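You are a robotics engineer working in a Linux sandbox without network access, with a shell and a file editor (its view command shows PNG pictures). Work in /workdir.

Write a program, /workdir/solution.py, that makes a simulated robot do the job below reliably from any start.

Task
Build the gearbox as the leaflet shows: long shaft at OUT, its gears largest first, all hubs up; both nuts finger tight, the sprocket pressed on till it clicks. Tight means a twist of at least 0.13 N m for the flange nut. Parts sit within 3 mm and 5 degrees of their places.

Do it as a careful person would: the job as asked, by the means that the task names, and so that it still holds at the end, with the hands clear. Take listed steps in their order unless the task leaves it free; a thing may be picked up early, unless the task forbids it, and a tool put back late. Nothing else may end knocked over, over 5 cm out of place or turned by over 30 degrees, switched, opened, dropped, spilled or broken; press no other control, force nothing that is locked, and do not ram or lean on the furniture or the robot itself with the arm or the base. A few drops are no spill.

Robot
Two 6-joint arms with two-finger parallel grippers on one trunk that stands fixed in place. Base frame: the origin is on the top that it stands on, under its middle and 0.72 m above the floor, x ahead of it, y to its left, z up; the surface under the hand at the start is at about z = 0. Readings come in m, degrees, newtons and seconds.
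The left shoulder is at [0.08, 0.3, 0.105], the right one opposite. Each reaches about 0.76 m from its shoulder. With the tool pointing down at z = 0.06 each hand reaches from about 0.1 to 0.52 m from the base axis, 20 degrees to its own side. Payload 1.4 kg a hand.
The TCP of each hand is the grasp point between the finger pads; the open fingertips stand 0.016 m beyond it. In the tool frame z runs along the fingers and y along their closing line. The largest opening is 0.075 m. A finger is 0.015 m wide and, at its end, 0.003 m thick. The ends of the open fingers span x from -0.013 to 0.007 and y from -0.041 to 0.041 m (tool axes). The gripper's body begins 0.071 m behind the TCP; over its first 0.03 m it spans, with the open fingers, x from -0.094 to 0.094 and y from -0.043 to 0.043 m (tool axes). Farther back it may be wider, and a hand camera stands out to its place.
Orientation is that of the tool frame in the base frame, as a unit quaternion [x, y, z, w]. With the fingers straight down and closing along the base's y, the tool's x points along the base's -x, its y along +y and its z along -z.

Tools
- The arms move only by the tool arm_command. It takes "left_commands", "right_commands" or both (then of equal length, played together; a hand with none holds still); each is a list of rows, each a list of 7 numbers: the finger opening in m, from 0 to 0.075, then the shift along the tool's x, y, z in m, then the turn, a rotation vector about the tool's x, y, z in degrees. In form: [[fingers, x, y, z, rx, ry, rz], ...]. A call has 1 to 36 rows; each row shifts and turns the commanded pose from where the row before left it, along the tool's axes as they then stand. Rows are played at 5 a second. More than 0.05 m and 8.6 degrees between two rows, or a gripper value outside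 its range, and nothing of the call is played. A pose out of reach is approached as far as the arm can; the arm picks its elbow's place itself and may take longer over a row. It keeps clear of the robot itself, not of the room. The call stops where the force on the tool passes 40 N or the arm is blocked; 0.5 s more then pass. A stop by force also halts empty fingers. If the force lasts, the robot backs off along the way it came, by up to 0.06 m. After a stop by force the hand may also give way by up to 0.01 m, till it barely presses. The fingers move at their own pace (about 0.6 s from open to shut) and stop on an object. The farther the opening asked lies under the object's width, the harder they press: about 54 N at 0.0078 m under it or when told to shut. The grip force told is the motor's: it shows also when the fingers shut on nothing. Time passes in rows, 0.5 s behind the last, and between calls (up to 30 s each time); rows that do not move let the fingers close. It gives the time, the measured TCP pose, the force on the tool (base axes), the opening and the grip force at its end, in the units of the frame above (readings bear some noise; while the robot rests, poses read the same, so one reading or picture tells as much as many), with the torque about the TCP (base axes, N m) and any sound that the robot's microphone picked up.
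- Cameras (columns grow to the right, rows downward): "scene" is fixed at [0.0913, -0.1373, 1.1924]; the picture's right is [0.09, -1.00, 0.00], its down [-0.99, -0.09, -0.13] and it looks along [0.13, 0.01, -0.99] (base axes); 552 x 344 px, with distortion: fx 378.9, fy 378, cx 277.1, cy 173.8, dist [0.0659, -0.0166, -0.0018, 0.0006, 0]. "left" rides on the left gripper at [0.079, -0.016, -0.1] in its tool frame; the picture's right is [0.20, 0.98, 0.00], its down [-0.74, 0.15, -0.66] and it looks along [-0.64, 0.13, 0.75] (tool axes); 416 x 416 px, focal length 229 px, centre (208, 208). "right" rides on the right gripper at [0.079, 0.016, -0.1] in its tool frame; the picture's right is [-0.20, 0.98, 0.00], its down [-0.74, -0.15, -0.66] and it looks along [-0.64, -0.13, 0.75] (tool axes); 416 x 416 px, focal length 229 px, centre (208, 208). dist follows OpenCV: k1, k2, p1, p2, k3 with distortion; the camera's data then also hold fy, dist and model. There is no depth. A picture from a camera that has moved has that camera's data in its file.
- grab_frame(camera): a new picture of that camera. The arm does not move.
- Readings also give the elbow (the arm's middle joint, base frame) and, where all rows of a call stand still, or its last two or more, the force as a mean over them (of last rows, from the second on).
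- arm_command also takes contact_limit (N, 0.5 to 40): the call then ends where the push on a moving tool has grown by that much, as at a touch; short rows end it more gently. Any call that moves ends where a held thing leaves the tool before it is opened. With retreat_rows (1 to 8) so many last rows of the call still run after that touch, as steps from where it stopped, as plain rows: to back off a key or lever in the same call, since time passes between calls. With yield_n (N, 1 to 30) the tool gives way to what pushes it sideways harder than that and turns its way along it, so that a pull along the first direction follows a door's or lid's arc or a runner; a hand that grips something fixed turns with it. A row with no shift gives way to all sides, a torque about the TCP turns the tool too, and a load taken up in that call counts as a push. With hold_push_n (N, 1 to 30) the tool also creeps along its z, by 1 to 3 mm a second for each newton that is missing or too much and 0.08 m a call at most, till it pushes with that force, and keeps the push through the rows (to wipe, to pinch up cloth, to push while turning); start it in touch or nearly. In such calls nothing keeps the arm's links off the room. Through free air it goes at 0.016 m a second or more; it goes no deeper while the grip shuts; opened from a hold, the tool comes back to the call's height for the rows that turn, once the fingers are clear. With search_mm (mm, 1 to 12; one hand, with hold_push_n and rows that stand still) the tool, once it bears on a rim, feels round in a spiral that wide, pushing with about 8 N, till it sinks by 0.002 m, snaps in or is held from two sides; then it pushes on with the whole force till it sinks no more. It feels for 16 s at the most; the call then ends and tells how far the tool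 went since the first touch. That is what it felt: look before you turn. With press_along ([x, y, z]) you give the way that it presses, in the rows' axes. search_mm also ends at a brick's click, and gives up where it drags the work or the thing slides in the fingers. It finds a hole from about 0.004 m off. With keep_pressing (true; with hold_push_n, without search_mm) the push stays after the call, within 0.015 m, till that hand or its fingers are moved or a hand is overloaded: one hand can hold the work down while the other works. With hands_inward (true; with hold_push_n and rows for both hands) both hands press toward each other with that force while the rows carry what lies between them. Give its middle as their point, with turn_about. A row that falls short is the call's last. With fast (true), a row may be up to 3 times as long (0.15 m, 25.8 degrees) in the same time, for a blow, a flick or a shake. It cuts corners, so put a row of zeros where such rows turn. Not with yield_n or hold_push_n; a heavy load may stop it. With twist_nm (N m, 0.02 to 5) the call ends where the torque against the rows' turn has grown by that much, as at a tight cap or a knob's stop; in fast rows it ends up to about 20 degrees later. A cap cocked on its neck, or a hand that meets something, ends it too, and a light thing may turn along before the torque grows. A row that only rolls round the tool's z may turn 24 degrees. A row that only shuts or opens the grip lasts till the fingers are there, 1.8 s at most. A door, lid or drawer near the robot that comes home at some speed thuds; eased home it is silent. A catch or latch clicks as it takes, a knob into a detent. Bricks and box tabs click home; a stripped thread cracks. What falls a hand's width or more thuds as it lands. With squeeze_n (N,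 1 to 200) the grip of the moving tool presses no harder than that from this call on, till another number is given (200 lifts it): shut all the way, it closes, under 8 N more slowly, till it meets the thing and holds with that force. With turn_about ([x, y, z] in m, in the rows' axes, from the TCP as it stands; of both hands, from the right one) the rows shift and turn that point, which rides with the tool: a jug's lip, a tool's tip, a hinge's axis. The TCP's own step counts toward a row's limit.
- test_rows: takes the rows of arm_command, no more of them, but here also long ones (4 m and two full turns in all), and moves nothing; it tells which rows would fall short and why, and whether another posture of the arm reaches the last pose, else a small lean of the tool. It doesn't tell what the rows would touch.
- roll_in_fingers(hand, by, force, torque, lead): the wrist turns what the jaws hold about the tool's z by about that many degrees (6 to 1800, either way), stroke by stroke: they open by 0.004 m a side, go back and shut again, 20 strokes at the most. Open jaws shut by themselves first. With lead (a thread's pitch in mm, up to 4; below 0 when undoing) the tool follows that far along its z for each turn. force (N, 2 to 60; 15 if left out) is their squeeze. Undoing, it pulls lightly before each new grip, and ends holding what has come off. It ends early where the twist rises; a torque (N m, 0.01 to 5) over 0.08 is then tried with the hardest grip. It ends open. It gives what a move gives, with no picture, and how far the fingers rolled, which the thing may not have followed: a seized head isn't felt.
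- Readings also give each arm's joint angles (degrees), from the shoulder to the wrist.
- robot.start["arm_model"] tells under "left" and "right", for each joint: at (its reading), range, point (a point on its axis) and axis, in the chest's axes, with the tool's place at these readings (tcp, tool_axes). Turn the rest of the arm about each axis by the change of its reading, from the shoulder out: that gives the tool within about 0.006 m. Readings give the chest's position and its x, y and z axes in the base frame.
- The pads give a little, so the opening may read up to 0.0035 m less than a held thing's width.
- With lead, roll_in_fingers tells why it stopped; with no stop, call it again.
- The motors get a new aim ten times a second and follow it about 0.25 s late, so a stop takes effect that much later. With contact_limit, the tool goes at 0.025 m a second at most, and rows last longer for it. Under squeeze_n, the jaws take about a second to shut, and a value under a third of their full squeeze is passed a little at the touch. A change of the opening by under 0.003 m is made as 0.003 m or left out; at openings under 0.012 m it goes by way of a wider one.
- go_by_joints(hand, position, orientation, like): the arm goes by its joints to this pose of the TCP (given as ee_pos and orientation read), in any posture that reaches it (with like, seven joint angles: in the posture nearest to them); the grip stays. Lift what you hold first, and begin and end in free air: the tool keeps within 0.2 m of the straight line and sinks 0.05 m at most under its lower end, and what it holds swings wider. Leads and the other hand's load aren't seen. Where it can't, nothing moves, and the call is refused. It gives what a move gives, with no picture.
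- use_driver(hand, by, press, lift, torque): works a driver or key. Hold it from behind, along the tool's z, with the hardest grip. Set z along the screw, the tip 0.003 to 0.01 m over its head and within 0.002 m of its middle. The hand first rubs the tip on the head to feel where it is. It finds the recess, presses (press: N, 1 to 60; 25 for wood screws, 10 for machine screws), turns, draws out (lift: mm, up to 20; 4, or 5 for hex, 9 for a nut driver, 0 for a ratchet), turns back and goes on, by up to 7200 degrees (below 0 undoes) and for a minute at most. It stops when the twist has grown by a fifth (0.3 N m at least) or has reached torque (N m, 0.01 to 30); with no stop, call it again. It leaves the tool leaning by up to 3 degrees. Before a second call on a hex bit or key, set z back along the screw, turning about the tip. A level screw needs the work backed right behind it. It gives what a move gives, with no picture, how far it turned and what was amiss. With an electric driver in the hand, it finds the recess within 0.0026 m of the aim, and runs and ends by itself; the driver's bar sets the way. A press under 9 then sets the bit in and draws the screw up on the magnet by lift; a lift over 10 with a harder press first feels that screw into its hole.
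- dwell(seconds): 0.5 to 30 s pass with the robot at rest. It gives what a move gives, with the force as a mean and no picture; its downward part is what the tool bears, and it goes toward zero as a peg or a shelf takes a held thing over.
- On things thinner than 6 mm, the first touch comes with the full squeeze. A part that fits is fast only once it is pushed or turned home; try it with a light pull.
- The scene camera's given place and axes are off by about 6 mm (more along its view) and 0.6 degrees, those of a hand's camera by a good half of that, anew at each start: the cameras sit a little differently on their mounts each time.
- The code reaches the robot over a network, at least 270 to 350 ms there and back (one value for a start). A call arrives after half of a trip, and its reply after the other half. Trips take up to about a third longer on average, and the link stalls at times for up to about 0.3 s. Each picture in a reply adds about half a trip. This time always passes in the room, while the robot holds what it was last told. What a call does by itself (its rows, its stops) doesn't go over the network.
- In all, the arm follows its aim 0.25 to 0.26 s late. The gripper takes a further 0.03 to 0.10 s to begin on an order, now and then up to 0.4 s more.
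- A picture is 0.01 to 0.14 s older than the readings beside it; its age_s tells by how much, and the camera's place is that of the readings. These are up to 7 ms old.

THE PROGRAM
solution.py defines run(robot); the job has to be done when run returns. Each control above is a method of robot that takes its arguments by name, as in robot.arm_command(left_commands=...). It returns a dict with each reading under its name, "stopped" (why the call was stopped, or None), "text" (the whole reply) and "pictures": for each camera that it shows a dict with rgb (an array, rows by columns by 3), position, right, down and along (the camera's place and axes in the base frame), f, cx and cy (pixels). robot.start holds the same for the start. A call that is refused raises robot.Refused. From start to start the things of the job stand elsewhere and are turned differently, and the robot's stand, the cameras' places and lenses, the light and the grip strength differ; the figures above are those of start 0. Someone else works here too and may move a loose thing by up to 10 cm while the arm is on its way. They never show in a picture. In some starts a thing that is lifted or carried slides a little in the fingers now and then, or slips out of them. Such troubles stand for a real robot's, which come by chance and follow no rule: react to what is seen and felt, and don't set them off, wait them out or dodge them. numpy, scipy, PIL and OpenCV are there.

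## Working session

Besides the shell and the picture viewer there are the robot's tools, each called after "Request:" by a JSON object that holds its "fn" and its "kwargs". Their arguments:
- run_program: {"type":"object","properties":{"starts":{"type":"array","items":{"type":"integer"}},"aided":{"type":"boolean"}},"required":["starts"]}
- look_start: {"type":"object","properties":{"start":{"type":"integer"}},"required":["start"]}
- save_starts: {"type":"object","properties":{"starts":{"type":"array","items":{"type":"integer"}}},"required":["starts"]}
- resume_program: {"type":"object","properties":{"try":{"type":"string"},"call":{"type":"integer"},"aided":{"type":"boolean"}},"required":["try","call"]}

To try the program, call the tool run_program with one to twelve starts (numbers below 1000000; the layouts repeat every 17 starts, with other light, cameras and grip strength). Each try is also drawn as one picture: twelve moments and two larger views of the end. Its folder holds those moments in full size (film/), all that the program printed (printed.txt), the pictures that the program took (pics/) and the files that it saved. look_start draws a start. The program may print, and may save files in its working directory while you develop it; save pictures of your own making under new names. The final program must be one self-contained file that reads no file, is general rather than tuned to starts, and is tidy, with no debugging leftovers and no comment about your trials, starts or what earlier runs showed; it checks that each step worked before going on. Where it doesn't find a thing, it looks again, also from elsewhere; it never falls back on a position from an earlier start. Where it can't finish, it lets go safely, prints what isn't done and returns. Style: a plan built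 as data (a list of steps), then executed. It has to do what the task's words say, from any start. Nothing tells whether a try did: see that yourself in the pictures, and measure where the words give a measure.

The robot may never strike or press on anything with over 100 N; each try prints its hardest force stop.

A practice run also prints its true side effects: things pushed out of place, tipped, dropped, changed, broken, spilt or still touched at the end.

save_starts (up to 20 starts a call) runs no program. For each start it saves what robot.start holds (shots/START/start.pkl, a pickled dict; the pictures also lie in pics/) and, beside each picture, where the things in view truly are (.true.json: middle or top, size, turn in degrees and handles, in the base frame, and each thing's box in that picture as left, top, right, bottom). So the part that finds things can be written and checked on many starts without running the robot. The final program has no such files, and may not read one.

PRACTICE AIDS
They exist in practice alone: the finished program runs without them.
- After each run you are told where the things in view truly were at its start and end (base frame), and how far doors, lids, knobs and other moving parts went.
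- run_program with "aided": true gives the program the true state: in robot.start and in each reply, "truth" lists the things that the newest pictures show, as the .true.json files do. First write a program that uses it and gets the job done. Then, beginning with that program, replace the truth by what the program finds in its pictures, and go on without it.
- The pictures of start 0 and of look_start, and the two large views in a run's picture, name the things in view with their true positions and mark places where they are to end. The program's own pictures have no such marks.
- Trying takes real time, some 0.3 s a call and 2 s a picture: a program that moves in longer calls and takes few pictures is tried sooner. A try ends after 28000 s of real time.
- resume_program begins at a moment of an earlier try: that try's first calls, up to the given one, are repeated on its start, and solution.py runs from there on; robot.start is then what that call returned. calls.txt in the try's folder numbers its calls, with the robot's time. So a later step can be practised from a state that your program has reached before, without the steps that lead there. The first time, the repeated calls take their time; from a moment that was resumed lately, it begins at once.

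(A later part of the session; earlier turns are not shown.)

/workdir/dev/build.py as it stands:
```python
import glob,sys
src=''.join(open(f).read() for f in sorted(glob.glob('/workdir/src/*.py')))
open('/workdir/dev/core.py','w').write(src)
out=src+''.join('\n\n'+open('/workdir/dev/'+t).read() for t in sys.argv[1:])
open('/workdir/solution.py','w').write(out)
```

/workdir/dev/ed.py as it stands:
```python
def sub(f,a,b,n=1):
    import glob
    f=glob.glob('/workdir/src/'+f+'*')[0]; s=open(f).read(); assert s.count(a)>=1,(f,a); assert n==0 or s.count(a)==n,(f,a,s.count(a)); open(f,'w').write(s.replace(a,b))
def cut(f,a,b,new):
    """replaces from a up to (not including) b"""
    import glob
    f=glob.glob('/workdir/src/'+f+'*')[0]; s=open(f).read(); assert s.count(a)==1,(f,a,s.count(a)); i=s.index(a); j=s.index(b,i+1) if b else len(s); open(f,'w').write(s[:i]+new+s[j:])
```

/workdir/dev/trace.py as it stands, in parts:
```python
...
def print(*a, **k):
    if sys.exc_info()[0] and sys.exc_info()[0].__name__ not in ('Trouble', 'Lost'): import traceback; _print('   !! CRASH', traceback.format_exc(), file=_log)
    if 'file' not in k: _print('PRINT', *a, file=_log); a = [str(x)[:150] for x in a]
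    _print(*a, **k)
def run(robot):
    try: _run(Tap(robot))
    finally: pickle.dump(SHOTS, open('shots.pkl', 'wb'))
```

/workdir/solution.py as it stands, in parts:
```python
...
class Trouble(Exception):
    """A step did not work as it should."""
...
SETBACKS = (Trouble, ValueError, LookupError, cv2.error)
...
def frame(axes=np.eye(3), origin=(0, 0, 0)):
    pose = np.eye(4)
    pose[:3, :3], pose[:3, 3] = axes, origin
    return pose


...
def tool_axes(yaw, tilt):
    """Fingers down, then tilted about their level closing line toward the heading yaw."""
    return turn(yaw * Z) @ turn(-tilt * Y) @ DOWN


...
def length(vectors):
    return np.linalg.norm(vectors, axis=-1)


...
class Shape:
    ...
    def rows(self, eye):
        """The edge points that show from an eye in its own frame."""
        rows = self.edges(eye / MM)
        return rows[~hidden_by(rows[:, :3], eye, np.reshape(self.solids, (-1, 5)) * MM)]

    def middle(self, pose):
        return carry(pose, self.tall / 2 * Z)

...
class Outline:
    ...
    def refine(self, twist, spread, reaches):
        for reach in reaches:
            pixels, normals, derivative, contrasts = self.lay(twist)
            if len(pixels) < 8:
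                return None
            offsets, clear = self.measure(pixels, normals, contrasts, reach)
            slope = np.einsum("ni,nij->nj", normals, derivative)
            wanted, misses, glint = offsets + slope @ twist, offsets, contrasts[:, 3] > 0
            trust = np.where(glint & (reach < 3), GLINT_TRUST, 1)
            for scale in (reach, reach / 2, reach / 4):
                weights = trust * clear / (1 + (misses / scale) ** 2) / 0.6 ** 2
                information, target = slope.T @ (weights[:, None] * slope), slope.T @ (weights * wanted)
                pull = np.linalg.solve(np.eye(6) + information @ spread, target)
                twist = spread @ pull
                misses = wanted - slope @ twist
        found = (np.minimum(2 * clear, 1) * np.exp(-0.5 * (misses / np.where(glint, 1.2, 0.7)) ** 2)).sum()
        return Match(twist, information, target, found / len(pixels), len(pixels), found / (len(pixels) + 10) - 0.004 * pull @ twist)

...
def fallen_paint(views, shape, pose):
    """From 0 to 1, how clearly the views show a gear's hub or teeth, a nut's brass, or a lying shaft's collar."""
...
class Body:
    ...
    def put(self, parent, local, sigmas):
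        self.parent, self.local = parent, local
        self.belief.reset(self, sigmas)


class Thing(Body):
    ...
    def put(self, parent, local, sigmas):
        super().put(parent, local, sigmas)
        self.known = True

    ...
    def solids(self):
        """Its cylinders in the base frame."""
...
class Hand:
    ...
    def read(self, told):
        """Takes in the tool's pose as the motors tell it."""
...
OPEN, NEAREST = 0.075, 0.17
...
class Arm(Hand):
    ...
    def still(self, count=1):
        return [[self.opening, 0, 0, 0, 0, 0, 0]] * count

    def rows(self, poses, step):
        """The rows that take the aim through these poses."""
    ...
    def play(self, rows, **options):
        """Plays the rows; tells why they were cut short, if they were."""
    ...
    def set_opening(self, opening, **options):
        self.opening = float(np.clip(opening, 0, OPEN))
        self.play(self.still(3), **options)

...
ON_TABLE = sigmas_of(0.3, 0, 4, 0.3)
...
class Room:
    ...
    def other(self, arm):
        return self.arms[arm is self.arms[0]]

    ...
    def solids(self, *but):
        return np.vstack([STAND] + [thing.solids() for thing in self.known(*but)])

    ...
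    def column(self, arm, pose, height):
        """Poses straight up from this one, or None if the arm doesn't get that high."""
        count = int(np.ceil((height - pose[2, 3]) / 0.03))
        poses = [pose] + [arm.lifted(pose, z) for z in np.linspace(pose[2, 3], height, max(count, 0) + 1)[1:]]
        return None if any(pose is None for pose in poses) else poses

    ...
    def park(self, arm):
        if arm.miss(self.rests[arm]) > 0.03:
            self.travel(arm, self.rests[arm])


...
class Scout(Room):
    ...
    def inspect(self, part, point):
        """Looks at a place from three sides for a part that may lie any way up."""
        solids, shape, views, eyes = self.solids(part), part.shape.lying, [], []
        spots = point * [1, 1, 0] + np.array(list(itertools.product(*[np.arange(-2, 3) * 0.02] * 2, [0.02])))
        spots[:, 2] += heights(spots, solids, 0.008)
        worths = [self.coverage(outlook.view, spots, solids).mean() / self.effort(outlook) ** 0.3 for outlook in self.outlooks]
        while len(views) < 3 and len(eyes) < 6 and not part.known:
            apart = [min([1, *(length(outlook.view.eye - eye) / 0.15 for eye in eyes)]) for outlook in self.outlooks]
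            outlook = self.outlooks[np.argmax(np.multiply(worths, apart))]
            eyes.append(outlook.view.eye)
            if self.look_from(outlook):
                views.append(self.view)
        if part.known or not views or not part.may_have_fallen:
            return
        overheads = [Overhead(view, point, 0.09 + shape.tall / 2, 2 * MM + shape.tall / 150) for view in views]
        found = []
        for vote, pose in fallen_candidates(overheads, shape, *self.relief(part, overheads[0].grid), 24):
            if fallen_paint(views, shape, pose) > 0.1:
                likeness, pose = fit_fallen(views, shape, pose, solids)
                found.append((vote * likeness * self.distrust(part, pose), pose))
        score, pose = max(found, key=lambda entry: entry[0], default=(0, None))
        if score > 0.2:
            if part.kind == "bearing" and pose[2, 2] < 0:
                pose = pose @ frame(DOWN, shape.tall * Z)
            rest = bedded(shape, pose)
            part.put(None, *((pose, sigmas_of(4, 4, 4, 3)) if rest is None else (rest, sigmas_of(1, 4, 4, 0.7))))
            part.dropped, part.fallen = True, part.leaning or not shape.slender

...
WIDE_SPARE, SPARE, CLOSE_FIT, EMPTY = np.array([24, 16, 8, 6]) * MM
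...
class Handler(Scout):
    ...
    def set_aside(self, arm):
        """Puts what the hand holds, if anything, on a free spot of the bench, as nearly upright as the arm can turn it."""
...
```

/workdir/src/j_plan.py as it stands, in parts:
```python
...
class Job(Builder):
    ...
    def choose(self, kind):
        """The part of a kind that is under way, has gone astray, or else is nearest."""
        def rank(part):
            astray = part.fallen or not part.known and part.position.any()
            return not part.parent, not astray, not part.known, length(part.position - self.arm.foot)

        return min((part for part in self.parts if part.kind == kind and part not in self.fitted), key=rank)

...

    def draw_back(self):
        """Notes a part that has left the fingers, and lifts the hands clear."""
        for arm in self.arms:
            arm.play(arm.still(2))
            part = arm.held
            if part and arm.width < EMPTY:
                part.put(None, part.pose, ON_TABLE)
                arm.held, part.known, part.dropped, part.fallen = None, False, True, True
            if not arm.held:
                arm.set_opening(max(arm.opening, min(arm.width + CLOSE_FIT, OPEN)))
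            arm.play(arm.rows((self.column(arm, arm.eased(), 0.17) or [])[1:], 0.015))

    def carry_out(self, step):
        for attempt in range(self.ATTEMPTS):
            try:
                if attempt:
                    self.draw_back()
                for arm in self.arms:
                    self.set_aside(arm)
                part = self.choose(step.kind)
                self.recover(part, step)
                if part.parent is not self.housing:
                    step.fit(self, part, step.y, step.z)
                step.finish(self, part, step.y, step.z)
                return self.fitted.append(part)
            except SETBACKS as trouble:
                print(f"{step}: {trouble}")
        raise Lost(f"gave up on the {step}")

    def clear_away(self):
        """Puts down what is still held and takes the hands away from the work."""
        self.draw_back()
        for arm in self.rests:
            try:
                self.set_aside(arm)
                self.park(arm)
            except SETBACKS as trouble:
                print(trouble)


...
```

```bash
cd /workdir && cat dev/ed.py && grep -n "lifted(\|poised(" src/*.py | cut -c1-170
```

```text
def sub(f,a,b,n=1):
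    import glob
    f=glob.glob('/workdir/src/'+f+'*')[0]; s=open(f).read(); assert s.count(a)>=1,(f,a); assert n==0 or s.count(a)==n,(f,a,s.count(a)); open(f,'w').write(s.replace(a,b))
def cut(f,a,b,new):
    """replaces from a up to (not including) b"""
    import glob
    f=glob.glob('/workdir/src/'+f+'*')[0]; s=open(f).read(); assert s.count(a)==1,(f,a,s.count(a)); i=s.index(a); j=s.index(b,i+1) if b else len(s); open(f,'w').write(s[:i]+new+s[j:])
src/e_arm.py:111:    def lifted(self, pose, height):
src/e_arm.py:149:    def poised(self, swing, reach, roll=0.0, tilt=0.0):
src/e_arm.py:151:        return self.lifted(frame(tool_axes(swing + roll, tilt), self.foot + reach * level(swing)), 0.19)
src/f_room.py:152:        poses = [pose] + [arm.lifted(pose, z) for z in np.linspace(pose[2, 3], height, max(count, 0) + 1)[1:]]
src/f_room.py:198:        self.rests[arm] = arm.poised(swing, reach, tilt=20 * DEG)
src/g_search.py:31:        goal = arm.poised(-np.sign(arm.foot[1]) * inward, NEAREST, tilt=tilt)
src/g_search.py:74:        pose = arm.poised(heading(toward), max(length(toward) - back, NEAREST), roll * DEG, 10 * DEG)
src/g_search.py:165:                pose = arm.poised(swing, reach, roll)
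src/h_handling.py:153:        self.travel(arm, arm.lifted(goal(), goal(clear + 0.055)[2, 3]))
src/h_handling.py:156:        arm.settle(arm.lifted(goal(), goal(clear + 0.008)[2, 3]), 1.5 * MM, 2)
src/h_handling.py:301:            return arm.lifted(pose, pose[2, 3] + height) if height else pose
src/h_handling.py:327:        self.travel(arm, arm.lifted(goal(0), goal(0.02)[2, 3]))
src/i_assembly.py:71:        self.travel(arm, arm.lifted(held_at(0), held_at(over)[2, 3]))
src/i_assembly.py:103:        arm.follow([arm.lifted(arm.pose, arm.pose[2, 3] + rise * share) for share in (0.5, 1)], 0.015)
src/i_assembly.py:124:            self.travel(self.arm, self.arm.lifted(pose, pose[2, 3] + 0.02))
src/i_assembly.py:138:        arm.follow([arm.lifted(pose, pose[2, 3] + rise) for rise in (0.012, 0.03)], 0.015)
src/i_assembly.py:293:                return arm.follow([arm.lifted(arm.pose, arm.pose[2, 3] + 0.03)], 0.015)
```

```bash
cd /workdir/dev && python - <<'E'
from ed import *
sub('e_arm','''    def lifted(self, pose, height):
        """The pose moved to that height, tilted outward and drawn in no more than the arm needs; it sheers off from the arm's foot."""
''','''    def at_height(self, pose, height):
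        """The pose moved to that height, or None. It is tilted outward and drawn in as the arm needs, and sheers off from the arm's foot."""
''')
sub('e_arm','''        return None

    def eased(self):''','''        return None

    def lifted(self, pose, height):
        moved = self.at_height(pose, height)
        if moved is None:
            raise Trouble(f"the {self.side} arm does not get high enough there")
        return moved

    def eased(self):''')
sub('e_arm','return self.lifted(frame(tool_axes(swing','return self.at_height(frame(tool_axes(swing')
sub('f_room','poses = [pose] + [arm.lifted(pose, z)','poses = [pose] + [arm.at_height(pose, z)')
sub('g_search','''        solids, shape, views, eyes = self.solids(part), part.shape.lying, [], []
''','''        solids, shape, views, eyes, taken = self.solids(part), part.shape.lying, [], [], []
''')
sub('g_search','''                views.append(self.view)
        if part.known or''','''                views.append(self.view)
                taken += [other.shape.middle(other.pose) for other in self.parts if self.seen.get(other) and not other.parent]
        if part.known or''')
sub('g_search','''            if fallen_paint(views, shape, pose) > 0.1:
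''','''            if fallen_paint(views, shape, pose) > 0.1 and all(length(shape.middle(pose) - middle) > 0.01 for middle in taken):
''')
cut('j_plan','''    def clear_away(self):''','''

def run(robot)''','''    def clear_away(self):
        """Puts down what is still held and takes the hands away from the work."""
        for arm in self.rests:
            try:
                self.draw_back()
                self.set_aside(arm)
                self.park(arm)
            except (*SETBACKS, self.robot.Refused) as trouble:
                print(trouble)
''')
E
cd .. && sed -n '/def clear_away/,$p' src/j_plan.py && python dev/build.py common.py trace.py x14.py && python -c "import ast;ast.parse(open('solution.py').read())"
```

```text
    def clear_away(self):
        """Puts down what is still held and takes the hands away from the work."""
        for arm in self.rests:
            try:
                self.draw_back()
                self.set_aside(arm)
                self.park(arm)
            except (*SETBACKS, self.robot.Refused) as trouble:
                print(trouble)


def run(robot):
    job = Job(robot)
    try:
        job.survey()
        for step in PLAN:
            job.carry_out(step)
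    except (*SETBACKS, Lost, robot.Refused) as trouble:
        print(trouble)
    job.clear_away()
    left = PLAN[len(job.fitted):]
    print("Not done: " + ", ".join(map(str, left)) if left else "The gearbox is built.")
```

```bash
cd /workdir/dev && python - <<'E'
from ed import *
cut('j_plan','''    def draw_back(self):''','''                part = self.choose(step.kind)''','''    def draw_back(self, arm):
        """Notes a part that has left the fingers, and lifts the hand clear."""
        arm.play(arm.still(2))
        part = arm.held
        if part and arm.width < EMPTY:
            part.put(None, part.pose, ON_TABLE)
            arm.held, part.known, part.dropped, part.fallen = None, False, True, True
        if not arm.held:
            arm.set_opening(max(arm.opening, min(arm.width + CLOSE_FIT, OPEN)))
        arm.play(arm.rows((self.column(arm, arm.eased(), 0.17) or [])[1:], 0.015))

    def carry_out(self, step):
        for attempt in range(self.ATTEMPTS):
            try:
                for arm in self.arms if attempt else ():
                    self.draw_back(arm)
                    self.set_aside(arm)
''')
sub('j_plan','''                self.draw_back()
                self.set_aside(arm)
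                self.park(arm)''','''                self.draw_back(arm)
                self.set_aside(arm)
                self.park(arm)''')
E
cd .. && sed -n '/def draw_back/,$p' src/j_plan.py && grep -n "draw_back" dev/x1[46].py; python dev/build.py common.py trace.py x14.py && python -c "import ast;ast.parse(open('solution.py').read())"
```

```text
    def draw_back(self, arm):
        """Notes a part that has left the fingers, and lifts the hand clear."""
        arm.play(arm.still(2))
        part = arm.held
        if part and arm.width < EMPTY:
            part.put(None, part.pose, ON_TABLE)
            arm.held, part.known, part.dropped, part.fallen = None, False, True, True
        if not arm.held:
            arm.set_opening(max(arm.opening, min(arm.width + CLOSE_FIT, OPEN)))
        arm.play(arm.rows((self.column(arm, arm.eased(), 0.17) or [])[1:], 0.015))

    def carry_out(self, step):
        for attempt in range(self.ATTEMPTS):
            try:
                for arm in self.arms if attempt else ():
                    self.draw_back(arm)
                    self.set_aside(arm)
                part = self.choose(step.kind)
                self.recover(part, step)
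                if part.parent is not self.housing:
                    step.fit(self, part, step.y, step.z)
                step.finish(self, part, step.y, step.z)
                return self.fitted.append(part)
            except SETBACKS as trouble:
                print(f"{step}: {trouble}")
        raise Lost(f"gave up on the {step}")

    def clear_away(self):
        """Puts down what is still held and takes the hands away from the work."""
        for arm in self.rests:
            try:
                self.draw_back(arm)
                self.set_aside(arm)
                self.park(arm)
            except (*SETBACKS, self.robot.Refused) as trouble:
                print(trouble)


def run(robot):
    job = Job(robot)
    try:
        job.survey()
        for step in PLAN:
            job.carry_out(step)
    except (*SETBACKS, Lost, robot.Refused) as trouble:
        print(trouble)
    job.clear_away()
    left = PLAN[len(job.fitted):]
    print("Not done: " + ", ".join(map(str, left)) if left else "The gearbox is built.")
dev/x16.py:29:                    job.draw_back()
dev/x16.py:34:            job.draw_back(); robot.grab_frame(camera='scene')
```

```bash
cd /workdir && sed -i 's/job.draw_back()/[job.draw_back(a) for a in job.arms]/' dev/x16.py
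```

```text
(no output)
```

Request:
{"fn": "run_program", "kwargs": {"starts": [19,22,24,28,30,26], "aided": true}}

```text
start 19: the program ran to its end; ended at 2574 s after 903 calls; force stops 1, the hardest at 41 N; side effects: none; picture: runs/036_start19/film.png
truly, at the start (base frame, m): ball bearing middle [0.653, 0.41, 0.006], turned 166.0 degrees; short input shaft middle [0.51, 0.388, 0.059], turned -90.0 degrees; ball bearing middle [0.393, 0.5, 0.006], turned -102.0 degrees; long output shaft middle [0.51, 0.332, 0.07], turned -90.0 degrees; small red-hubbed gear middle [0.302, 0.339, 0.01], turned 25.0 degrees; large red-hubbed gear middle [0.23, -0.228, 0.01], turned -56.0 degrees; small yellow-hubbed gear middle [0.295, 0.419, 0.01], turned -38.0 degrees; large yellow-hubbed gear middle [0.255, 0.039, 0.01], turned 88.0 degrees; large blue-hubbed gear middle [0.15, 0.364, 0.01], turned 85.0 degrees; small blue-hubbed gear middle [0.341, -0.287, 0.01], turned 119.0 degrees; large green-hubbed gear middle [0.401, 0.366, 0.01], turned 5.0 degrees; small green-hubbed gear middle [0.481, 0.002, 0.01], turned 148.0 degrees; bearing bridge middle [0.182, 0.148, 0.006], turned 164.0 degrees; flange nut middle [0.494, -0.127, 0.006], turned -40.0 degrees; flange nut middle [0.536, 0.272, 0.006], turned -172.0 degrees; drive sprocket middle [0.378, -0.154, 0.008], turned -127.0 degrees
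truly, at the end (base frame, m): 
short shaft on the IN side: injected drop
long shaft on the OUT side: injected drop
long shaft on the OUT side: the fingers did not close on the long shaft as they should
long shaft on the OUT side: the long shaft is not where it was
long shaft on the OUT side: the left arm was stopped: left hand out of reach, approached as far as the arm can
long shaft on the OUT side: the long shaft is not where it was
small red gear on the IN side: the small red gear is not where it was
large red gear on the OUT side: injected drop
large red gear on the OUT side: the large red gear is not where it was
large yellow gear on the OUT side: the left arm was stopped: stopped in row 5 (left hand): the held thing left the tool; the commanded pose is now the
large yellow gear on the OUT side: the left arm was stopped: stopped in row 6 (left hand): the held thing left the tool; the commanded pose is now the
small blue gear on the OUT side: injected drop
small blue gear on the OUT side: the right arm was stopped: stopped in row 2 (right hand): the force on the tool passed its limit at 41 N (the reading
small blue gear on the OUT side: found no way to take the fallen small blue gear
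small blue gear on the OUT side: the fingers did not close on the small blue gear as they should
small blue gear on the OUT side: the small blue gear is not where it was
small blue gear on the OUT side: the small blue gear is not where it was
small blue gear on the OUT side: the small blue gear is not where it was
small blue gear on the OUT side: the left arm was stopped: stopped in row 29 (left hand): the held thing left the tool; the commanded pose is now the 
gave up on the small blue gear on the OUT side
Not done: small blue gear on the OUT side, large green gear on the IN side, small green gear on the OUT side, bridge, nut on the IN side, nut on the O

start 22: the program ran to its end; ended at 4169 s after 1095 calls; force stops 0; side effects: gb green0 on the floor; picture: runs/036_start22/film.png
truly, at the start (base frame, m): ball bearing middle [0.616, 0.422, 0.006], turned -32.0 degrees; short input shaft middle [0.51, 0.388, 0.059], turned -90.0 degrees; ball bearing middle [0.587, 0.546, 0.006], turned 58.0 degrees; long output shaft middle [0.51, 0.332, 0.07], turned -90.0 degrees; small red-hubbed gear middle [0.264, 0.363, 0.01], turned 123.0 degrees; large red-hubbed gear middle [0.203, -0.234, 0.01], turned -174.0 degrees; small yellow-hubbed gear middle [0.373, 0.446, 0.01], turned -33.0 degrees; large yellow-hubbed gear middle [0.148, -0.082, 0.01], turned 45.0 degrees; large blue-hubbed gear middle [0.242, 0.511, 0.01], turned 158.0 degrees; small blue-hubbed gear middle [0.41, -0.151, 0.01], turned -7.0 degrees; large green-hubbed gear middle [0.254, 0.23, 0.01], turned 64.0 degrees; small green-hubbed gear middle [0.505, -0.063, 0.01], turned -162.0 degrees; bearing bridge middle [0.337, 0.017, 0.006], turned 172.0 degrees; flange nut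 middle [0.2, 0.151, 0.006], turned -99.0 degrees; flange nut middle [0.426, -0.066, 0.006], turned -51.0 degrees; drive sprocket middle [0.465, -0.235, 0.008], turned -92.0 degrees
truly, at the end (base frame, m): short input shaft middle [0.395, 0.185, 0.067], turned 93.0 degrees; ball bearing middle [0.395, 0.185, 0.022], turned -9.0 degrees; long output shaft middle [0.395, 0.135, 0.078], turned 33.0 degrees; small red-hubbed gear middle [0.395, 0.185, 0.041], turned -14.0 degrees; large red-hubbed gear middle [0.395, 0.135, 0.041], turned -110.0 degrees; small yellow-hubbed gear middle [0.395, 0.185, 0.06], turned -71.0 degrees; large yellow-hubbed gear middle [0.395, 0.135, 0.06], turned 128.0 degrees; large blue-hubbed gear middle [0.395, 0.185, 0.079], turned 104.0 degrees; small blue-hubbed gear middle [0.395, 0.135, 0.079], turned 30.0 degrees; small green-hubbed gear middle [0.505, -0.063, 0.01], turned -162.0 degrees; bearing bridge middle [0.337, 0.017, 0.006], turned 172.0 degrees; flange nut middle [0.2, 0.151, 0.006], turned -99.0 degrees; flange nut middle [0.426, -0.066, 0.006], turned -51.0 degrees; drive sprocket middle [0.465, -0.235, 0.008], turned -92.0 degrees; clogged filter element middle [0.365, -0.805, 0.038], turned -90.0 degrees; clean filter element middle [0.28, -0.905, 0.038], turned -90.0 degrees
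bearing on the OUT side: injected drop
short shaft on the IN side: injected drop
long shaft on the OUT side: injected drop
small red gear on the IN side: injected drop
small red gear on the IN side: the small red gear is not at its place
small blue gear on the OUT side: injected drop
small blue gear on the OUT side: the small blue gear is not where it was
large green gear on the IN side: injected drop
large green gear on the IN side: the large green gear is not where it was
large green gear on the IN side: the large green gear is not where it was
large green gear on the IN side: the large green gear is not where it was
large green gear on the IN side: the large green gear is not where it was
large green gear on the IN side: the large green gear is not where it was
large green gear on the IN side: the large green gear is not where it was
large green gear on the IN side: the large green gear is not where it was
gave up on the large green gear on the IN side
Not done: large green gear on the IN side, small green gear on the OUT side, bridge, nut on the IN side, nut on the OUT side, sprocket on the OUT side

start 24: the program ran to its end; ended at 2595 s after 969 calls; force stops 2, the hardest at 46 N; side effects: none; picture: runs/036_start24/film.png
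truly, at the start (base frame, m): ball bearing middle [0.484, 0.18, 0.006], turned -108.0 degrees; short input shaft middle [0.51, -0.012, 0.059], turned -90.0 degrees; ball bearing middle [0.545, 0.081, 0.006], turned -72.0 degrees; long output shaft middle [0.51, -0.068, 0.07], turned -90.0 degrees; small red-hubbed gear middle [0.308, -0.086, 0.01], turned -6.0 degrees; large red-hubbed gear middle [0.144, -0.56, 0.01], turned -20.0 degrees; small yellow-hubbed gear middle [0.374, 0.067, 0.01], turned 153.0 degrees; large yellow-hubbed gear middle [0.194, -0.413, 0.01], turned 25.0 degrees; large blue-hubbed gear middle [0.148, -0.031, 0.01], turned -141.0 degrees; small blue-hubbed gear middle [0.34, -0.618, 0.01], turned -149.0 degrees; large green-hubbed gear middle [0.417, -0.066, 0.01], turned 162.0 degrees; small green-hubbed gear middle [0.496, -0.323, 0.01], turned -171.0 degrees; bearing bridge middle [0.165, -0.172, 0.006], turned -19.0 degrees; flange nut middle [0.156, -0.28, 0.006], turned -95.0 degrees; flange nut middle [0.289, -0.27, 0.006], turned 119.0 degrees; drive sprocket middle [0.498, -0.565, 0.008], turned 135.0 degrees
truly, at the end (base frame, m): ball bearing middle [0.395, -0.215, 0.022], turned 113.0 degrees; short input shaft middle [0.394, -0.215, 0.067], turned 48.0 degrees; ball bearing middle [0.395, -0.265, 0.022], turned -125.0 degrees; long output shaft middle [0.395, -0.265, 0.078], turned 146.0 degrees; small red-hubbed gear middle [0.394, -0.215, 0.041], turned 0.0 degrees; large red-hubbed gear middle [0.395, -0.265, 0.041], turned 65.0 degrees; small yellow-hubbed gear middle [0.394, -0.215, 0.06], turned -137.0 degrees; large yellow-hubbed gear middle [0.395, -0.265, 0.06], turned 99.0 degrees; large blue-hubbed gear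 middle [0.394, -0.215, 0.079], turned -151.0 degrees; small blue-hubbed gear middle [0.395, -0.265, 0.079], turned -91.0 degrees; large green-hubbed gear middle [0.395, -0.215, 0.098], turned -143.0 degrees; small green-hubbed gear middle [0.395, -0.265, 0.098], turned 71.0 degrees; bearing bridge middle [0.395, -0.24, 0.115], turned -90.0 degrees; flange nut middle [0.35, -0.269, 0.017], turned -28.0 degrees; flange nut middle [0.289, -0.27, 0.006], turned 119.0 degrees; drive sprocket middle [0.498, -0.565, 0.008], turned 135.0 degrees
truly, parts that move: white mailer right inner wall turns from 90 (shut) to 0 (open) degrees: 0 at the start, 0 to 0 on the way, 0 at the end; white mailer right outer wall turns from 90 (shut) to 0 (open) degrees: 0 at the start, 0 to 0 on the way, 0 at the end; white mailer right front ear turns from 90 (shut) to 0 (open) degrees: -0 at the start, -0 to -0 on the way, -0 at the end
bearing on the IN side: injected drop
short shaft on the IN side: injected drop
long shaft on the OUT side: injected drop
long shaft on the OUT side: the right arm was stopped: stopped in row 6 (right hand): the held thing left the tool; the commanded pose is now the meas
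small red gear on the IN side: the right arm was stopped: stopped in row 5 (right hand): the held thing left the tool; the commanded pose is now the m
small yellow gear on the IN side: injected drop
small yellow gear on the IN side: the right arm was stopped: stopped in row 3 (right hand): the force on the tool passed its limit at 46 N (the readin
small yellow gear on the IN side: the fingers did not close on the small yellow gear as they should
small blue gear on the OUT side: the right arm was stopped: stopped in row 6 (right hand): the held thing left the tool; the commanded pose is now the
nut on the IN side: injected drop
nut on the IN side: the nut is not where it was
nut on the IN side: the fingers did not close on the nut as they should
nut on the IN side: the fingers did not close on the nut as they should
nut on the IN side: the fingers did not close on the nut as they should
nut on the IN side: the right arm was stopped: stopped in row 3 (right hand): the force on the tool passed its limit at 44 N (the readings are from af
nut on the IN side: the nut is not where it was
nut on the IN side: the nut is not where it was
gave up on the nut on the IN side
Not done: nut on the IN side, nut on the OUT side, sprocket on the OUT side

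start 28: the program ran to its end; ended at 1105 s after 375 calls; force stops 12, the hardest at 57 N; side effects: none; picture: runs/036_start28/film.png
truly, at the start (base frame, m): ball bearing middle [0.231, 0.408, 0.006], turned 125.0 degrees; short input shaft middle [0.46, 0.338, 0.059], turned -90.0 degrees; ball bearing middle [0.463, 0.205, 0.006], turned 80.0 degrees; long output shaft middle [0.46, 0.282, 0.07], turned -90.0 degrees; small red-hubbed gear middle [0.153, 0.162, 0.01], turned -125.0 degrees; small yellow-hubbed gear middle [0.338, 0.422, 0.01], turned -88.0 degrees; large yellow-hubbed gear middle [0.129, -0.024, 0.01], turned -29.0 degrees; large blue-hubbed gear middle [0.183, 0.327, 0.01], turned 94.0 degrees; small blue-hubbed gear middle [0.399, -0.247, 0.01], turned 23.0 degrees; large green-hubbed gear middle [0.378, 0.289, 0.01], turned -161.0 degrees; small green-hubbed gear middle [0.258, -0.077, 0.01], turned 180.0 degrees; bearing bridge middle [0.407, -0.084, 0.006], turned -90.0 degrees; flange nut middle [0.459, 0.114, 0.006], turned -135.0 degrees; flange nut middle [0.403, -0.312, 0.006], turned -16.0 degrees; drive sprocket middle [0.588, -0.154, 0.008], turned 101.0 degrees; leaflet middle [0.609, 0.104, 0.133], turned -89.0 degrees
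truly, at the end (base frame, m): ball bearing middle [0.345, 0.085, 0.022], turned 147.0 degrees; short input shaft middle [0.345, 0.135, 0.067], turned -176.0 degrees; ball bearing middle [0.345, 0.135, 0.022], turned -126.0 degrees; long output shaft middle [0.427, -0.027, 0.019], turned -105.0 degrees; small red-hubbed gear middle [0.153, 0.162, 0.01], turned -125.0 degrees; large red-hubbed gear middle [0.188, -0.236, 0.01], turned -35.0 degrees; small yellow-hubbed gear middle [0.338, 0.422, 0.01], turned -88.0 degrees; large yellow-hubbed gear middle [0.129, -0.024, 0.01], turned -29.0 degrees; large blue-hubbed gear middle [0.183, 0.327, 0.01], turned 94.0 degrees; large green-hubbed gear middle [0.377, 0.289, 0.01], turned -161.0 degrees; bearing bridge middle [0.406, -0.084, 0.006], turned -90.0 degrees; flange nut middle [0.459, 0.114, 0.006], turned -135.0 degrees; drive sprocket middle [0.588, -0.154, 0.008], turned 101.0 degrees; leaflet middle [0.609, 0.104, 0.133], turned -89.0 degrees; clogged filter element middle [0.315, -0.855, 0.038], turned -90.0 degrees; clean filter element middle [0.23, -0.955, 0.038], turned -90.0 degrees
bearing on the OUT side: the bearing is not where it was
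bearing on the IN side: injected drop
bearing on the IN side: the bearing is not where it was
solution.py:674: RuntimeWarning: Mean of empty slice.
  mean = derivative.mean(0)
  ret = um.true_divide(
short shaft on the IN side: injected drop
long shaft on the OUT side: injected drop
long shaft on the OUT side: the right arm was stopped: stopped in row 4 (right hand): the force on the tool passed its limit at 55 N (the readings are
long shaft on the OUT side: the right arm was stopped: stopped in row 4 (right hand): the force on the tool passed its limit at 57 N (the readings are
long shaft on the OUT side: the right arm was stopped: stopped in row 4 (right hand): the force on the tool passed its limit at 54 N (the readings are
long shaft on the OUT side: the right arm was stopped: stopped in row 5 (right hand): the force on the tool passed its limit at 44 N (the readings are
long shaft on the OUT side: the long shaft is not where it was
long shaft on the OUT side: the left arm was stopped: stopped in row 5 (left hand): the force on the tool passed its limit at 41 N (the readings are f
long shaft on the OUT side: the left arm was stopped: stopped in row 4 (left hand): the force on the tool passed its limit at 44 N (the readings are f
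gave up on the long shaft on the OUT side
the left arm was stopped: stopped in row 4 (left hand): the force on the tool passed its limit at 48 N (the readings are from after the stop); the com
Not done: long shaft on the OUT side, small red gear on the IN side, large red gear on the OUT side, small yellow gear on the IN side, large yellow ge

start 30: the program ran to its end; ended at 4264 s after 1735 calls; force stops 11, the hardest at 46 N; side effects: none; picture: runs/036_start30/film.png
truly, at the start (base frame, m): ball bearing middle [0.34, 0.162, 0.006], turned -58.0 degrees; short input shaft middle [0.298, 0.069, 0.059], turned -45.0 degrees; ball bearing middle [0.111, 0.141, 0.006], turned -146.0 degrees; long output shaft middle [0.338, 0.03, 0.07], turned -45.0 degrees; small red-hubbed gear middle [0.178, -0.178, 0.01], turned 73.0 degrees; large red-hubbed gear middle [0.477, -0.555, 0.01], turned 172.0 degrees; small yellow-hubbed gear middle [0.142, 0.032, 0.01], turned 110.0 degrees; large yellow-hubbed gear middle [0.417, -0.458, 0.01], turned 87.0 degrees; large blue-hubbed gear middle [0.109, -0.076, 0.01], turned -76.0 degrees; small blue-hubbed gear middle [0.645, -0.394, 0.01], turned -56.0 degrees; large green-hubbed gear middle [0.274, -0.022, 0.01], turned -39.0 degrees; small green-hubbed gear middle [0.556, -0.35, 0.01], turned -29.0 degrees; bearing bridge middle [0.323, -0.283, 0.006], turned 137.0 degrees; flange nut middle [0.62, -0.187, 0.006], turned 151.0 degrees; drive sprocket middle [0.536, -0.208, 0.008], turned -71.0 degrees; leaflet middle [0.599, 0.028, 0.133], turned -46.0 degrees
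truly, at the end (base frame, m): short input shaft middle [0.36, -0.156, 0.067], turned -148.0 degrees; long output shaft middle [0.166, -0.12, 0.01], turned 94.0 degrees; large red-hubbed gear middle [0.396, -0.191, 0.037], turned -130.0 degrees; small yellow-hubbed gear middle [0.36, -0.155, 0.06], turned -130.0 degrees; large yellow-hubbed gear middle [0.395, -0.19, 0.056], turned 169.0 degrees; large blue-hubbed gear middle [0.36, -0.156, 0.079], turned -75.0 degrees; small blue-hubbed gear middle [0.393, -0.192, 0.075], turned -115.0 degrees; large green-hubbed gear middle [0.36, -0.156, 0.098], turned -69.0 degrees; bearing bridge middle [0.378, -0.173, 0.115], turned 135.0 degrees; flange nut middle [0.316, -0.111, 0.127], turned 56.0 degrees; flange nut middle [0.441, -0.235, 0.127], turned -93.0 degrees; drive sprocket middle [0.393, -0.191, 0.128], turned -26.0 degrees; leaflet middle [0.599, 0.028, 0.133], turned -46.0 degrees
short shaft on the IN side: injected drop
short shaft on the IN side: the right arm was stopped: stopped in row 3 (right hand): the force on the tool passed its limit at 40 N (the readings are
short shaft on the IN side: the right arm was stopped: stopped in row 7 (right hand): the held thing left the tool; the commanded pose is now the meas
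long shaft on the OUT side: the right arm was stopped: stopped in row 5 (right hand): the held thing left the tool; the commanded pose is now the meas
small red gear on the IN side: injected drop
small red gear on the IN side: the small red gear is not where it was
small red gear on the IN side: the small red gear is not where it was
large red gear on the OUT side: the right arm was stopped: stopped in row 5 (right hand): the held thing left the tool; the commanded pose is now the 
small yellow gear on the IN side: injected drop
small yellow gear on the IN side: the right arm was stopped: stopped in row 7 (right hand): the held thing left the tool; the commanded pose is now th
small yellow gear on the IN side: the right arm was stopped: stopped in row 3 (right hand): the held thing left the tool; the commanded pose is now th
small blue gear on the OUT side: injected drop
small green gear on the OUT side: injected drop
nut on the OUT side: injected drop
nut on the OUT side: the nut is not where it was
nut on the OUT side: the right arm was stopped: stopped in row 3 (right hand): the force on the tool passed its limit at 40 N (the readings are from a
nut on the OUT side: the right arm was stopped: stopped in row 2 (right hand): the force on the tool passed its limit at 46 N (the readings are from a
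nut on the OUT side: the nut is not where it was
sprocket on the OUT side: the sprocket does not click
sprocket on the OUT side: the sprocket does not click
sprocket on the OUT side: the sprocket does not click
sprocket on the OUT side: the sprocket does not click
sprocket on the OUT side: the sprocket does not click
sprocket on the OUT side: the sprocket does not click
sprocket on the OUT side: the sprocket does not click
sprocket on the OUT side: the sprocket does not click
gave up on the sprocket on the OUT side
Not done: sprocket on the OUT side

start 26: the program ran to its end; ended at 2036 s after 815 calls; force stops 15, the hardest at 54 N; side effects: none; picture: runs/036_start26/film.png
truly, at the start (base frame, m): ball bearing middle [0.823, 0.235, 0.006], turned -177.0 degrees; short input shaft middle [0.635, 0.197, 0.059], turned -135.0 degrees; ball bearing middle [0.69, 0.345, 0.006], turned -44.0 degrees; long output shaft middle [0.595, 0.157, 0.07], turned -135.0 degrees; small red-hubbed gear middle [0.375, 0.416, 0.01], turned 178.0 degrees; large red-hubbed gear middle [0.105, 0.148, 0.01], turned 61.0 degrees; small yellow-hubbed gear middle [0.464, 0.335, 0.01], turned -87.0 degrees; large yellow-hubbed gear middle [0.211, 0.175, 0.01], turned -48.0 degrees; large blue-hubbed gear middle [0.467, 0.485, 0.01], turned 86.0 degrees; small blue-hubbed gear middle [0.265, -0.14, 0.01], turned 86.0 degrees; large green-hubbed gear middle [0.517, 0.248, 0.01], turned 164.0 degrees; small green-hubbed gear middle [0.317, -0.049, 0.01], turned 35.0 degrees; bearing bridge middle [0.278, 0.296, 0.006], turned -82.0 degrees; flange nut middle [0.16, -0.018, 0.006], turned -134.0 degrees; flange nut middle [0.237, -0.071, 0.006], turned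 -26.0 degrees; drive sprocket middle [0.194, -0.229, 0.008], turned 167.0 degrees
truly, at the end (base frame, m): ball bearing middle [0.41, 0.134, 0.022], turned 172.0 degrees; long output shaft middle [0.375, 0.099, 0.078], turned -152.0 degrees; small red-hubbed gear middle [0.41, 0.134, 0.041], turned 9.0 degrees; large red-hubbed gear middle [0.375, 0.099, 0.041], turned -178.0 degrees; small yellow-hubbed gear middle [0.41, 0.134, 0.06], turned -87.0 degrees; large yellow-hubbed gear middle [0.375, 0.099, 0.06], turned -70.0 degrees; large blue-hubbed gear middle [0.41, 0.134, 0.079], turned 64.0 degrees; small blue-hubbed gear middle [0.375, 0.099, 0.079], turned 167.0 degrees; large green-hubbed gear middle [0.41, 0.134, 0.098], turned -28.0 degrees; small green-hubbed gear middle [0.375, 0.099, 0.098], turned 96.0 degrees; bearing bridge middle [0.393, 0.116, 0.115], turned 45.0 degrees; flange nut middle [0.369, 0.156, 0.017], turned -40.0 degrees; flange nut middle [0.237, -0.071, 0.006], turned -26.0 degrees; drive sprocket middle [0.194, -0.229, 0.008], turned 167.0 degrees; leaflet middle [0.503, -0.149, 0.133], turned -132.0 degrees
bearing on the OUT side: injected drop
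bearing on the OUT side: the fingers did not close on the bearing as they should
bearing on the OUT side: the fingers did not close on the bearing as they should
bearing on the IN side: injected drop
short shaft on the IN side: injected drop
long shaft on the OUT side: injected drop
small red gear on the IN side: injected drop
large green gear on the IN side: injected drop
nut on the IN side: injected drop
nut on the IN side: the left arm was stopped: stopped in row 6 (left hand): the force on the tool passed its limit at 46 N (the readings are from afte
nut on the IN side: the left arm was stopped: stopped in row 4 (left hand): the force on the tool passed its limit at 48 N (the readings are from afte
nut on the IN side: the left arm was stopped: stopped in row 4 (left hand): the force on the tool passed its limit at 48 N (the readings are from afte
nut on the IN side: the left arm was stopped: stopped in row 3 (left hand): the force on the tool passed its limit at 51 N (the readings are from afte
nut on the IN side: the left arm was stopped: stopped in row 3 (left hand): the force on the tool passed its limit at 54 N (the readings are from afte
nut on the IN side: the left arm was stopped: stopped in row 3 (left hand): the force on the tool passed its limit at 45 N (the readings are from afte
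nut on the IN side: the left arm was stopped: stopped in row 4 (left hand): the force on the tool passed its limit at 47 N (the readings are from afte
gave up on the nut on the IN side
the left arm was stopped: stopped in row 2 (left hand): the force on the tool passed its limit at 40 N (the readings are from after the stop); the com
Not done: nut on the IN side, nut on the OUT side, sprocket on the OUT side
```

```bash
cd /workdir && sed -n '/^== long shaft/,/^== small red/p' runs/036_start30/log.txt | cut -c1-230
```

```text
== long shaft on the OUT side 782.9 call 269
  271 look r72 [True] long shaft [  0.1   0.  -45.1 116.2 173.    6.6] at [328.2  32.1   6.2] true [338.  30.] z[  6. 134.] tilt 0 yaw -45.0
  274 look r73 [True] long shaft [  0.1  -0.1 -45.1 116.3 173.    6.5] at [328.2  32.2   6.1] true [338.  30.] z[  6. 134.] tilt 0 yaw -45.0
  277 close_on right long shaft w 14.0 tilt 5 yaw 45 at [328.1  32.2   6.1]
   ~~ 278 {'stopped in row 5 (right hand)': 'the held thing left the tool; the commanded pose is now the measured one'} stopped in row 5 (right hand): the held thing left the tool; the comma [323.9  25.9 149.6] [-0.4  0.8 -1.1] [ 
PRINT long shaft on the OUT side: the right arm was stopped: stopped in row 5 (right hand): the held thing left the tool; the commanded pose is now the measured one
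  285 look r74 [] 
  285 adopt large green gear True [261.6 -18.3]
  285 adopt sprocket True [ 527.6 -208.3]
  285 adopt nut True [ 609.6 -186.3]
  287 look r75 [] 
  289 look r76 [] 
  289 adopt small yellow gear True [131.7  33.5]
  289 inspect long shaft at [329.1  32.   74.3] -> True fallen True lean 92 [306.3 -67.7  10.2] true [315. -69.] z[-5. 25.] tilt 92 yaw -136.0
  291 look r77 [True] long shaft [ 128.7    4.4 -121.8   95.3  123.3   12.7] at [348.7 -17.8  12.2] true [315. -69.] z[-5. 25.] tilt 92 yaw -136.0
  294 look r78 [True] long shaft [ 128.7    4.3 -121.8   95.4  123.2   12.4] at [348.9 -17.8  12. ] true [315. -69.] z[-5. 25.] tilt 92 yaw -136.0
  298 pick_fallen right long shaft w 14.0 lean 93 alpha -93 at [307.4 -65.4   8.5] true [316. -70.] z[-5. 25.] tilt 92 yaw -78.0
  300 look r79 [True] long shaft [ 24.  -90.3  21.8   4.1 244.4  27.5] at [198.5   3.1  27.1] true [190. -63.] z[16. 44.] tilt 89 yaw 2.0
  303 look r80 [True] long shaft [ 23.7 -88.1  23.5   1.3 244.7  18.2] at [196.3   1.3  17.8] true [189. -65.] z[ 7. 41.] tilt 86 yaw 40.0
  307 put_down [180. -60.   0.] yaw 75 pitch -90 tilt 6
  310 look r81 [] 
  312 look r82 [] 
  312 adopt small yellow gear True [131.8  33.4]
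  314 look r83 [] 
  314 adopt large green gear True [261.  -23.4]
  314 inspect long shaft at [180.2 -58.6   0. ] -> True fallen True lean 92 [189.2 -64.9  10.1] true [197. -68.] z[-9. 29.] tilt 92 yaw -20.0
  316 look r84 [True] long shaft [ 114.4   27.4 -110.4    6.   233.4   12.3] at [207.7  -3.3  11.8] true [197. -68.] z[-9. 29.] tilt 92 yaw -20.0
  318 look r85 [True] long shaft [ 114.4   27.3 -110.5    6.1  233.3   12.5] at [207.8  -3.4  12. ] true [197. -68.] z[-9. 29.] tilt 92 yaw -20.0
  324 pick_fallen right long shaft w 14.0 lean 92 alpha -51 at [187.3 -63.2   9.8] true [197. -68.] z[-9. 29.] tilt 92 yaw -18.0
  329 look r86 [True] long shaft [  -1.7    0.2 -120.5  -58.9  209.8   17. ] at [178.7 -66.   16.5] true [190. -66.] z[ 15. 144.] tilt 2 yaw -131.0
  332 look r87 [True] long shaft [   0.1   -0.5 -120.7  -53.2  211.8    9.7] at [181.3 -60.5   9.2] true [192. -62.] z[  7. 136.] tilt 1 yaw -131.0
  336 put_down [180. -60.   0.] yaw -75 pitch 0 tilt 53
  340 look r88 [True] long shaft [   0.2    0.2 -119.8  -50.9  212.3    0.5] at [182.5 -58.5  -0. ] true [192. -59.] z[  0. 128.] tilt 0 yaw -131.0
  342 look r89 [True] long shaft [   0.2    0.1 -128.7  -50.5  212.8    0.5] at [182.4 -57.9  -0. ] true [192. -59.] z[  0. 128.] tilt 0 yaw -131.0
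  345 close_on right long shaft w 14.0 tilt 0 yaw 60 at [182.  -57.6  -0. ]
  348 look r90 [True] long shaft [   0.6    1.3 -173.5    1.   -24.5   41.1] at [ 387.2 -188.5   40.5] true [ 397. -191.] z[ 40. 169.] tilt 1 yaw -176.0
  352 look r91 [True] long shaft [  -0.2    0.2 -173.7   -1.2  -26.3   30.3] at [ 386.9 -191.2   29.7] true [ 396. -193.] z[ 30. 158.] tilt 1 yaw -176.0
  356 look r92 [True] long shaft [   0.2   -0.5 -173.3    0.6  -25.4   33.8] at [ 387.5 -189.3   33.2] true [ 397. -191.] z[ 33. 161.] tilt 1 yaw -176.0
  360 look r93 [True] long shaft [  -0.    -0.3 -173.3   -0.6  -24.7   33.3] at [ 386.3 -189.7   32.6] true [ 396. -191.] z[ 32. 160.] tilt 1 yaw -176.0
  361 push aim 19.9 got [   0.8   -0.6 -173.3    2.   -25.7   27.6] F [3.9 1.1 4.2]
  362 push aim 18.9 got [   1.2   -0.7 -173.     1.7  -25.9   27.4] F [1.7 0.9 2.4]
  363 push aim 18.9 got [   1.3   -0.3 -173.2    2.1  -25.4   27.5] F [ 2.3 -0.1  2.6]
  365 look r94 [True] long shaft [   1.5    1.3 -173.3    2.3  -25.5   36.5] at [ 388.9 -188.2   35.8] true [ 397. -191.] z[ 35. 163.] tilt 1 yaw -176.0
  368 look r95 [True] long shaft [  -0.     0.  -173.6   -0.1  -25.1   32. ] at [ 386.9 -189.6   31.3] true [ 395. -191.] z[ 30. 159.] tilt 1 yaw -176.0
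  369 push aim 19.9 got [   0.1    0.  -173.6    0.7  -24.7   22. ] F [-0.1  0.3 -0.9]
  370 push aim 7.9 got [   0.4   -0.3 -173.6    1.1  -24.4   15.6] F [1.9 0.  2. ]
  374 look r96 [True] long shaft [   0.1   -0.2 -173.5    0.1  -25.    15. ] at [ 386.9 -189.4   14.4] true [ 396. -191.] z[ 14. 142.] tilt 0 yaw -176.0
  374 lies_home True
== small red gear on the IN side 1055.6 call 374
```

```bash
cd /workdir && sed -n '/^== long shaft/,$p' runs/036_start28/log.txt | grep -v " look " | cut -c1-230 | head -60
```

```text
== long shaft on the OUT side 744.4 call 266
  276 close_on left long shaft w 14.1 tilt 5 yaw 0 at [462.9 283.2   5.9]
   ~~ 279 {'heard': 'thud'} None [365.9 121.5 214.4] [0.5 0.  0.6] [ -2.5 -11.8]
DROP long shaft in [365.5 121.6  -0.4] true [427. -27.] z[ 5. 34.] tilt 90 yaw -105.0
PRINT long shaft on the OUT side: injected drop
  294 adopt nut True [461.7 115.3]
  294 inspect long shaft at [382.9 118.2 147.6] -> True fallen True lean 89 [288.6 138.4  18.2] true [427. -27.] z[ 5. 34.] tilt 90 yaw -105.0
  306 pick_fallen right long shaft w 10.8 lean 93 alpha -48 at [291.4 134.4   5.8] true [427. -27.] z[ 5. 34.] tilt 90 yaw -105.0
   ~~ 307 {'stopped in row 4 (right hand)': 'the force on the tool passed its limit at 55 N (the readings are from after the stop); the'} stopped in row 4 (right hand): the force on the tool passed its limit  [284.1  97.3  27.1] [
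   !! 307 put_down the right arm was stopped: stopped in row 4 (right hand): the force on the tool passed its limit at 55 N (the readings are from after the stop); the commanded pose is now the measured one
PRINT long shaft on the OUT side: the right arm was stopped: stopped in row 4 (right hand): the force on the tool passed its limit at 55 N (the readings are from after the stop); the commanded pose is now the measured one
   ~~ 311 {'stopped in row 5 (right hand)': 'the force on the tool passed its limit at 54 N (the readings are from after the stop); the'} stopped in row 5 (right hand): the force on the tool passed its limit  [284.2  97.3  27.5] [
   ~~ 312 {'stopped in row 4 (right hand)': 'the force on the tool passed its limit at 57 N (the readings are from after the stop); the'} stopped in row 4 (right hand): the force on the tool passed its limit  [284.7  97.2  28.2] [
   !! 312 put_down the right arm was stopped: stopped in row 4 (right hand): the force on the tool passed its limit at 57 N (the readings are from after the stop); the commanded pose is now the measured one
PRINT long shaft on the OUT side: the right arm was stopped: stopped in row 4 (right hand): the force on the tool passed its limit at 57 N (the readings are from after the stop); the commanded pose is now the measured one
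   ~~ 316 {'stopped in row 6 (right hand)': 'the force on the tool passed its limit at 50 N (the readings are from after the stop); the'} stopped in row 6 (right hand): the force on the tool passed its limit  [284.7  97.1  28.2] [
   ~~ 317 {'stopped in row 4 (right hand)': 'the force on the tool passed its limit at 54 N (the readings are from after the stop); the'} stopped in row 4 (right hand): the force on the tool passed its limit  [285.2  97.1  28.9] [
   !! 317 put_down the right arm was stopped: stopped in row 4 (right hand): the force on the tool passed its limit at 54 N (the readings are from after the stop); the commanded pose is now the measured one
PRINT long shaft on the OUT side: the right arm was stopped: stopped in row 4 (right hand): the force on the tool passed its limit at 54 N (the readings are from after the stop); the commanded pose is now the measured one
   ~~ 321 {'stopped in row 7 (right hand)': 'the force on the tool passed its limit at 48 N (the readings are from after the stop); the'} stopped in row 7 (right hand): the force on the tool passed its limit  [285.8  97.   29.2] [
   ~~ 322 {'stopped in row 5 (right hand)': 'the force on the tool passed its limit at 44 N (the readings are from after the stop); the'} stopped in row 5 (right hand): the force on the tool passed its limit  [287.1  96.7  30.1] [
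   !! 322 put_down the right arm was stopped: stopped in row 5 (right hand): the force on the tool passed its limit at 44 N (the readings are from after the stop); the commanded pose is now the measured one
PRINT long shaft on the OUT side: the right arm was stopped: stopped in row 5 (right hand): the force on the tool passed its limit at 44 N (the readings are from after the stop); the commanded pose is now the measured one
  330 adopt large blue gear True [185.5 326. ]
  332 adopt large green gear True [378.  289.2]
  332 adopt nut True [462.  115.2]
  335 adopt large yellow gear True [129.8 -20.9]
  335 inspect long shaft at [287.6 186.9 -19.4] -> True fallen True lean 84 [287.3 141.3  19.8] true [427. -27.] z[ 5. 34.] tilt 90 yaw -105.0
   !! 342 pick_fallen the long shaft is not where it was
PRINT long shaft on the OUT side: the long shaft is not where it was
  349 adopt nut True [461.8 113.9]
  352 adopt large blue gear True [185.1 327.7]
  352 adopt large green gear True [377.1 287.7]
  352 adopt nut True [461.1 115.7]
  355 inspect long shaft at [293.9 203.3  10.4] -> True fallen True lean 83 [287.7 135.2  21.3] true [427. -27.] z[ 5. 34.] tilt 90 yaw -105.0
  366 pick_fallen left long shaft w 12.3 lean 89 alpha 63 at [289.5 132.8  10.5] true [427. -27.] z[ 5. 34.] tilt 90 yaw -105.0
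   ~~ 367 {'stopped in row 5 (left hand)': 'the force on the tool passed its limit at 41 N (the readings are from after the stop); the'} stopped in row 5 (left hand): the force on the tool passed its limit a [285.5  93.3  28. ] [1
   !! 367 put_down the left arm was stopped: stopped in row 5 (left hand): the force on the tool passed its limit at 41 N (the readings are from after the stop); the commanded pose is now the measured one
PRINT long shaft on the OUT side: the left arm was stopped: stopped in row 5 (left hand): the force on the tool passed its limit at 41 N (the readings are from after the stop); the commanded pose is now the measured one
   ~~ 369 {'stopped in row 6 (left hand)': 'the force on the tool passed its limit at 42 N (the readings are from after the stop); the'} stopped in row 6 (left hand): the force on the tool passed its limit a [286.2  93.4  28.8] [ 
   ~~ 370 {'stopped in row 4 (left hand)': 'the force on the tool passed its limit at 44 N (the readings are from after the stop); the'} stopped in row 4 (left hand): the force on the tool passed its limit a [286.6  93.5  29. ] [ 
   !! 370 put_down the left arm was stopped: stopped in row 4 (left hand): the force on the tool passed its limit at 44 N (the readings are from after the stop); the commanded pose is now the measured one
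PRINT long shaft on the OUT side: the left arm was stopped: stopped in row 4 (left hand): the force on the tool passed its limit at 44 N (the readings are from after the stop); the commanded pose is now the measured one
PRINT gave up on the long shaft on the OUT side
   ~~ 372 {'stopped in row 7 (left hand)': 'the force on the tool passed its limit at 44 N (the readings are from after the stop); the'} stopped in row 7 (left hand): the force on the tool passed its limit a [286.7  93.8  29.3] [-
   ~~ 373 {'stopped in row 4 (left hand)': 'the force on the tool passed its limit at 48 N (the readings are from after the stop); the'} stopped in row 4 (left hand): the force on the tool passed its limit a [287.1  93.8  29.2] [-
   !! 373 put_down the left arm was stopped: stopped in row 4 (left hand): the force on the tool passed its limit at 48 N (the readings are from after the stop); the commanded pose is now the measured one
PRINT the left arm was stopped: stopped in row 4 (left hand): the force on the tool passed its limit at 48 N (the readings are from after the stop); the commanded pose is now the measured one
PRINT Not done: long shaft on the OUT side, small red gear on the IN side, large red gear on the OUT side, small yellow gear on the IN side, large yellow gear on the OUT side, large blue gear on the IN side, small blue gear on the
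```

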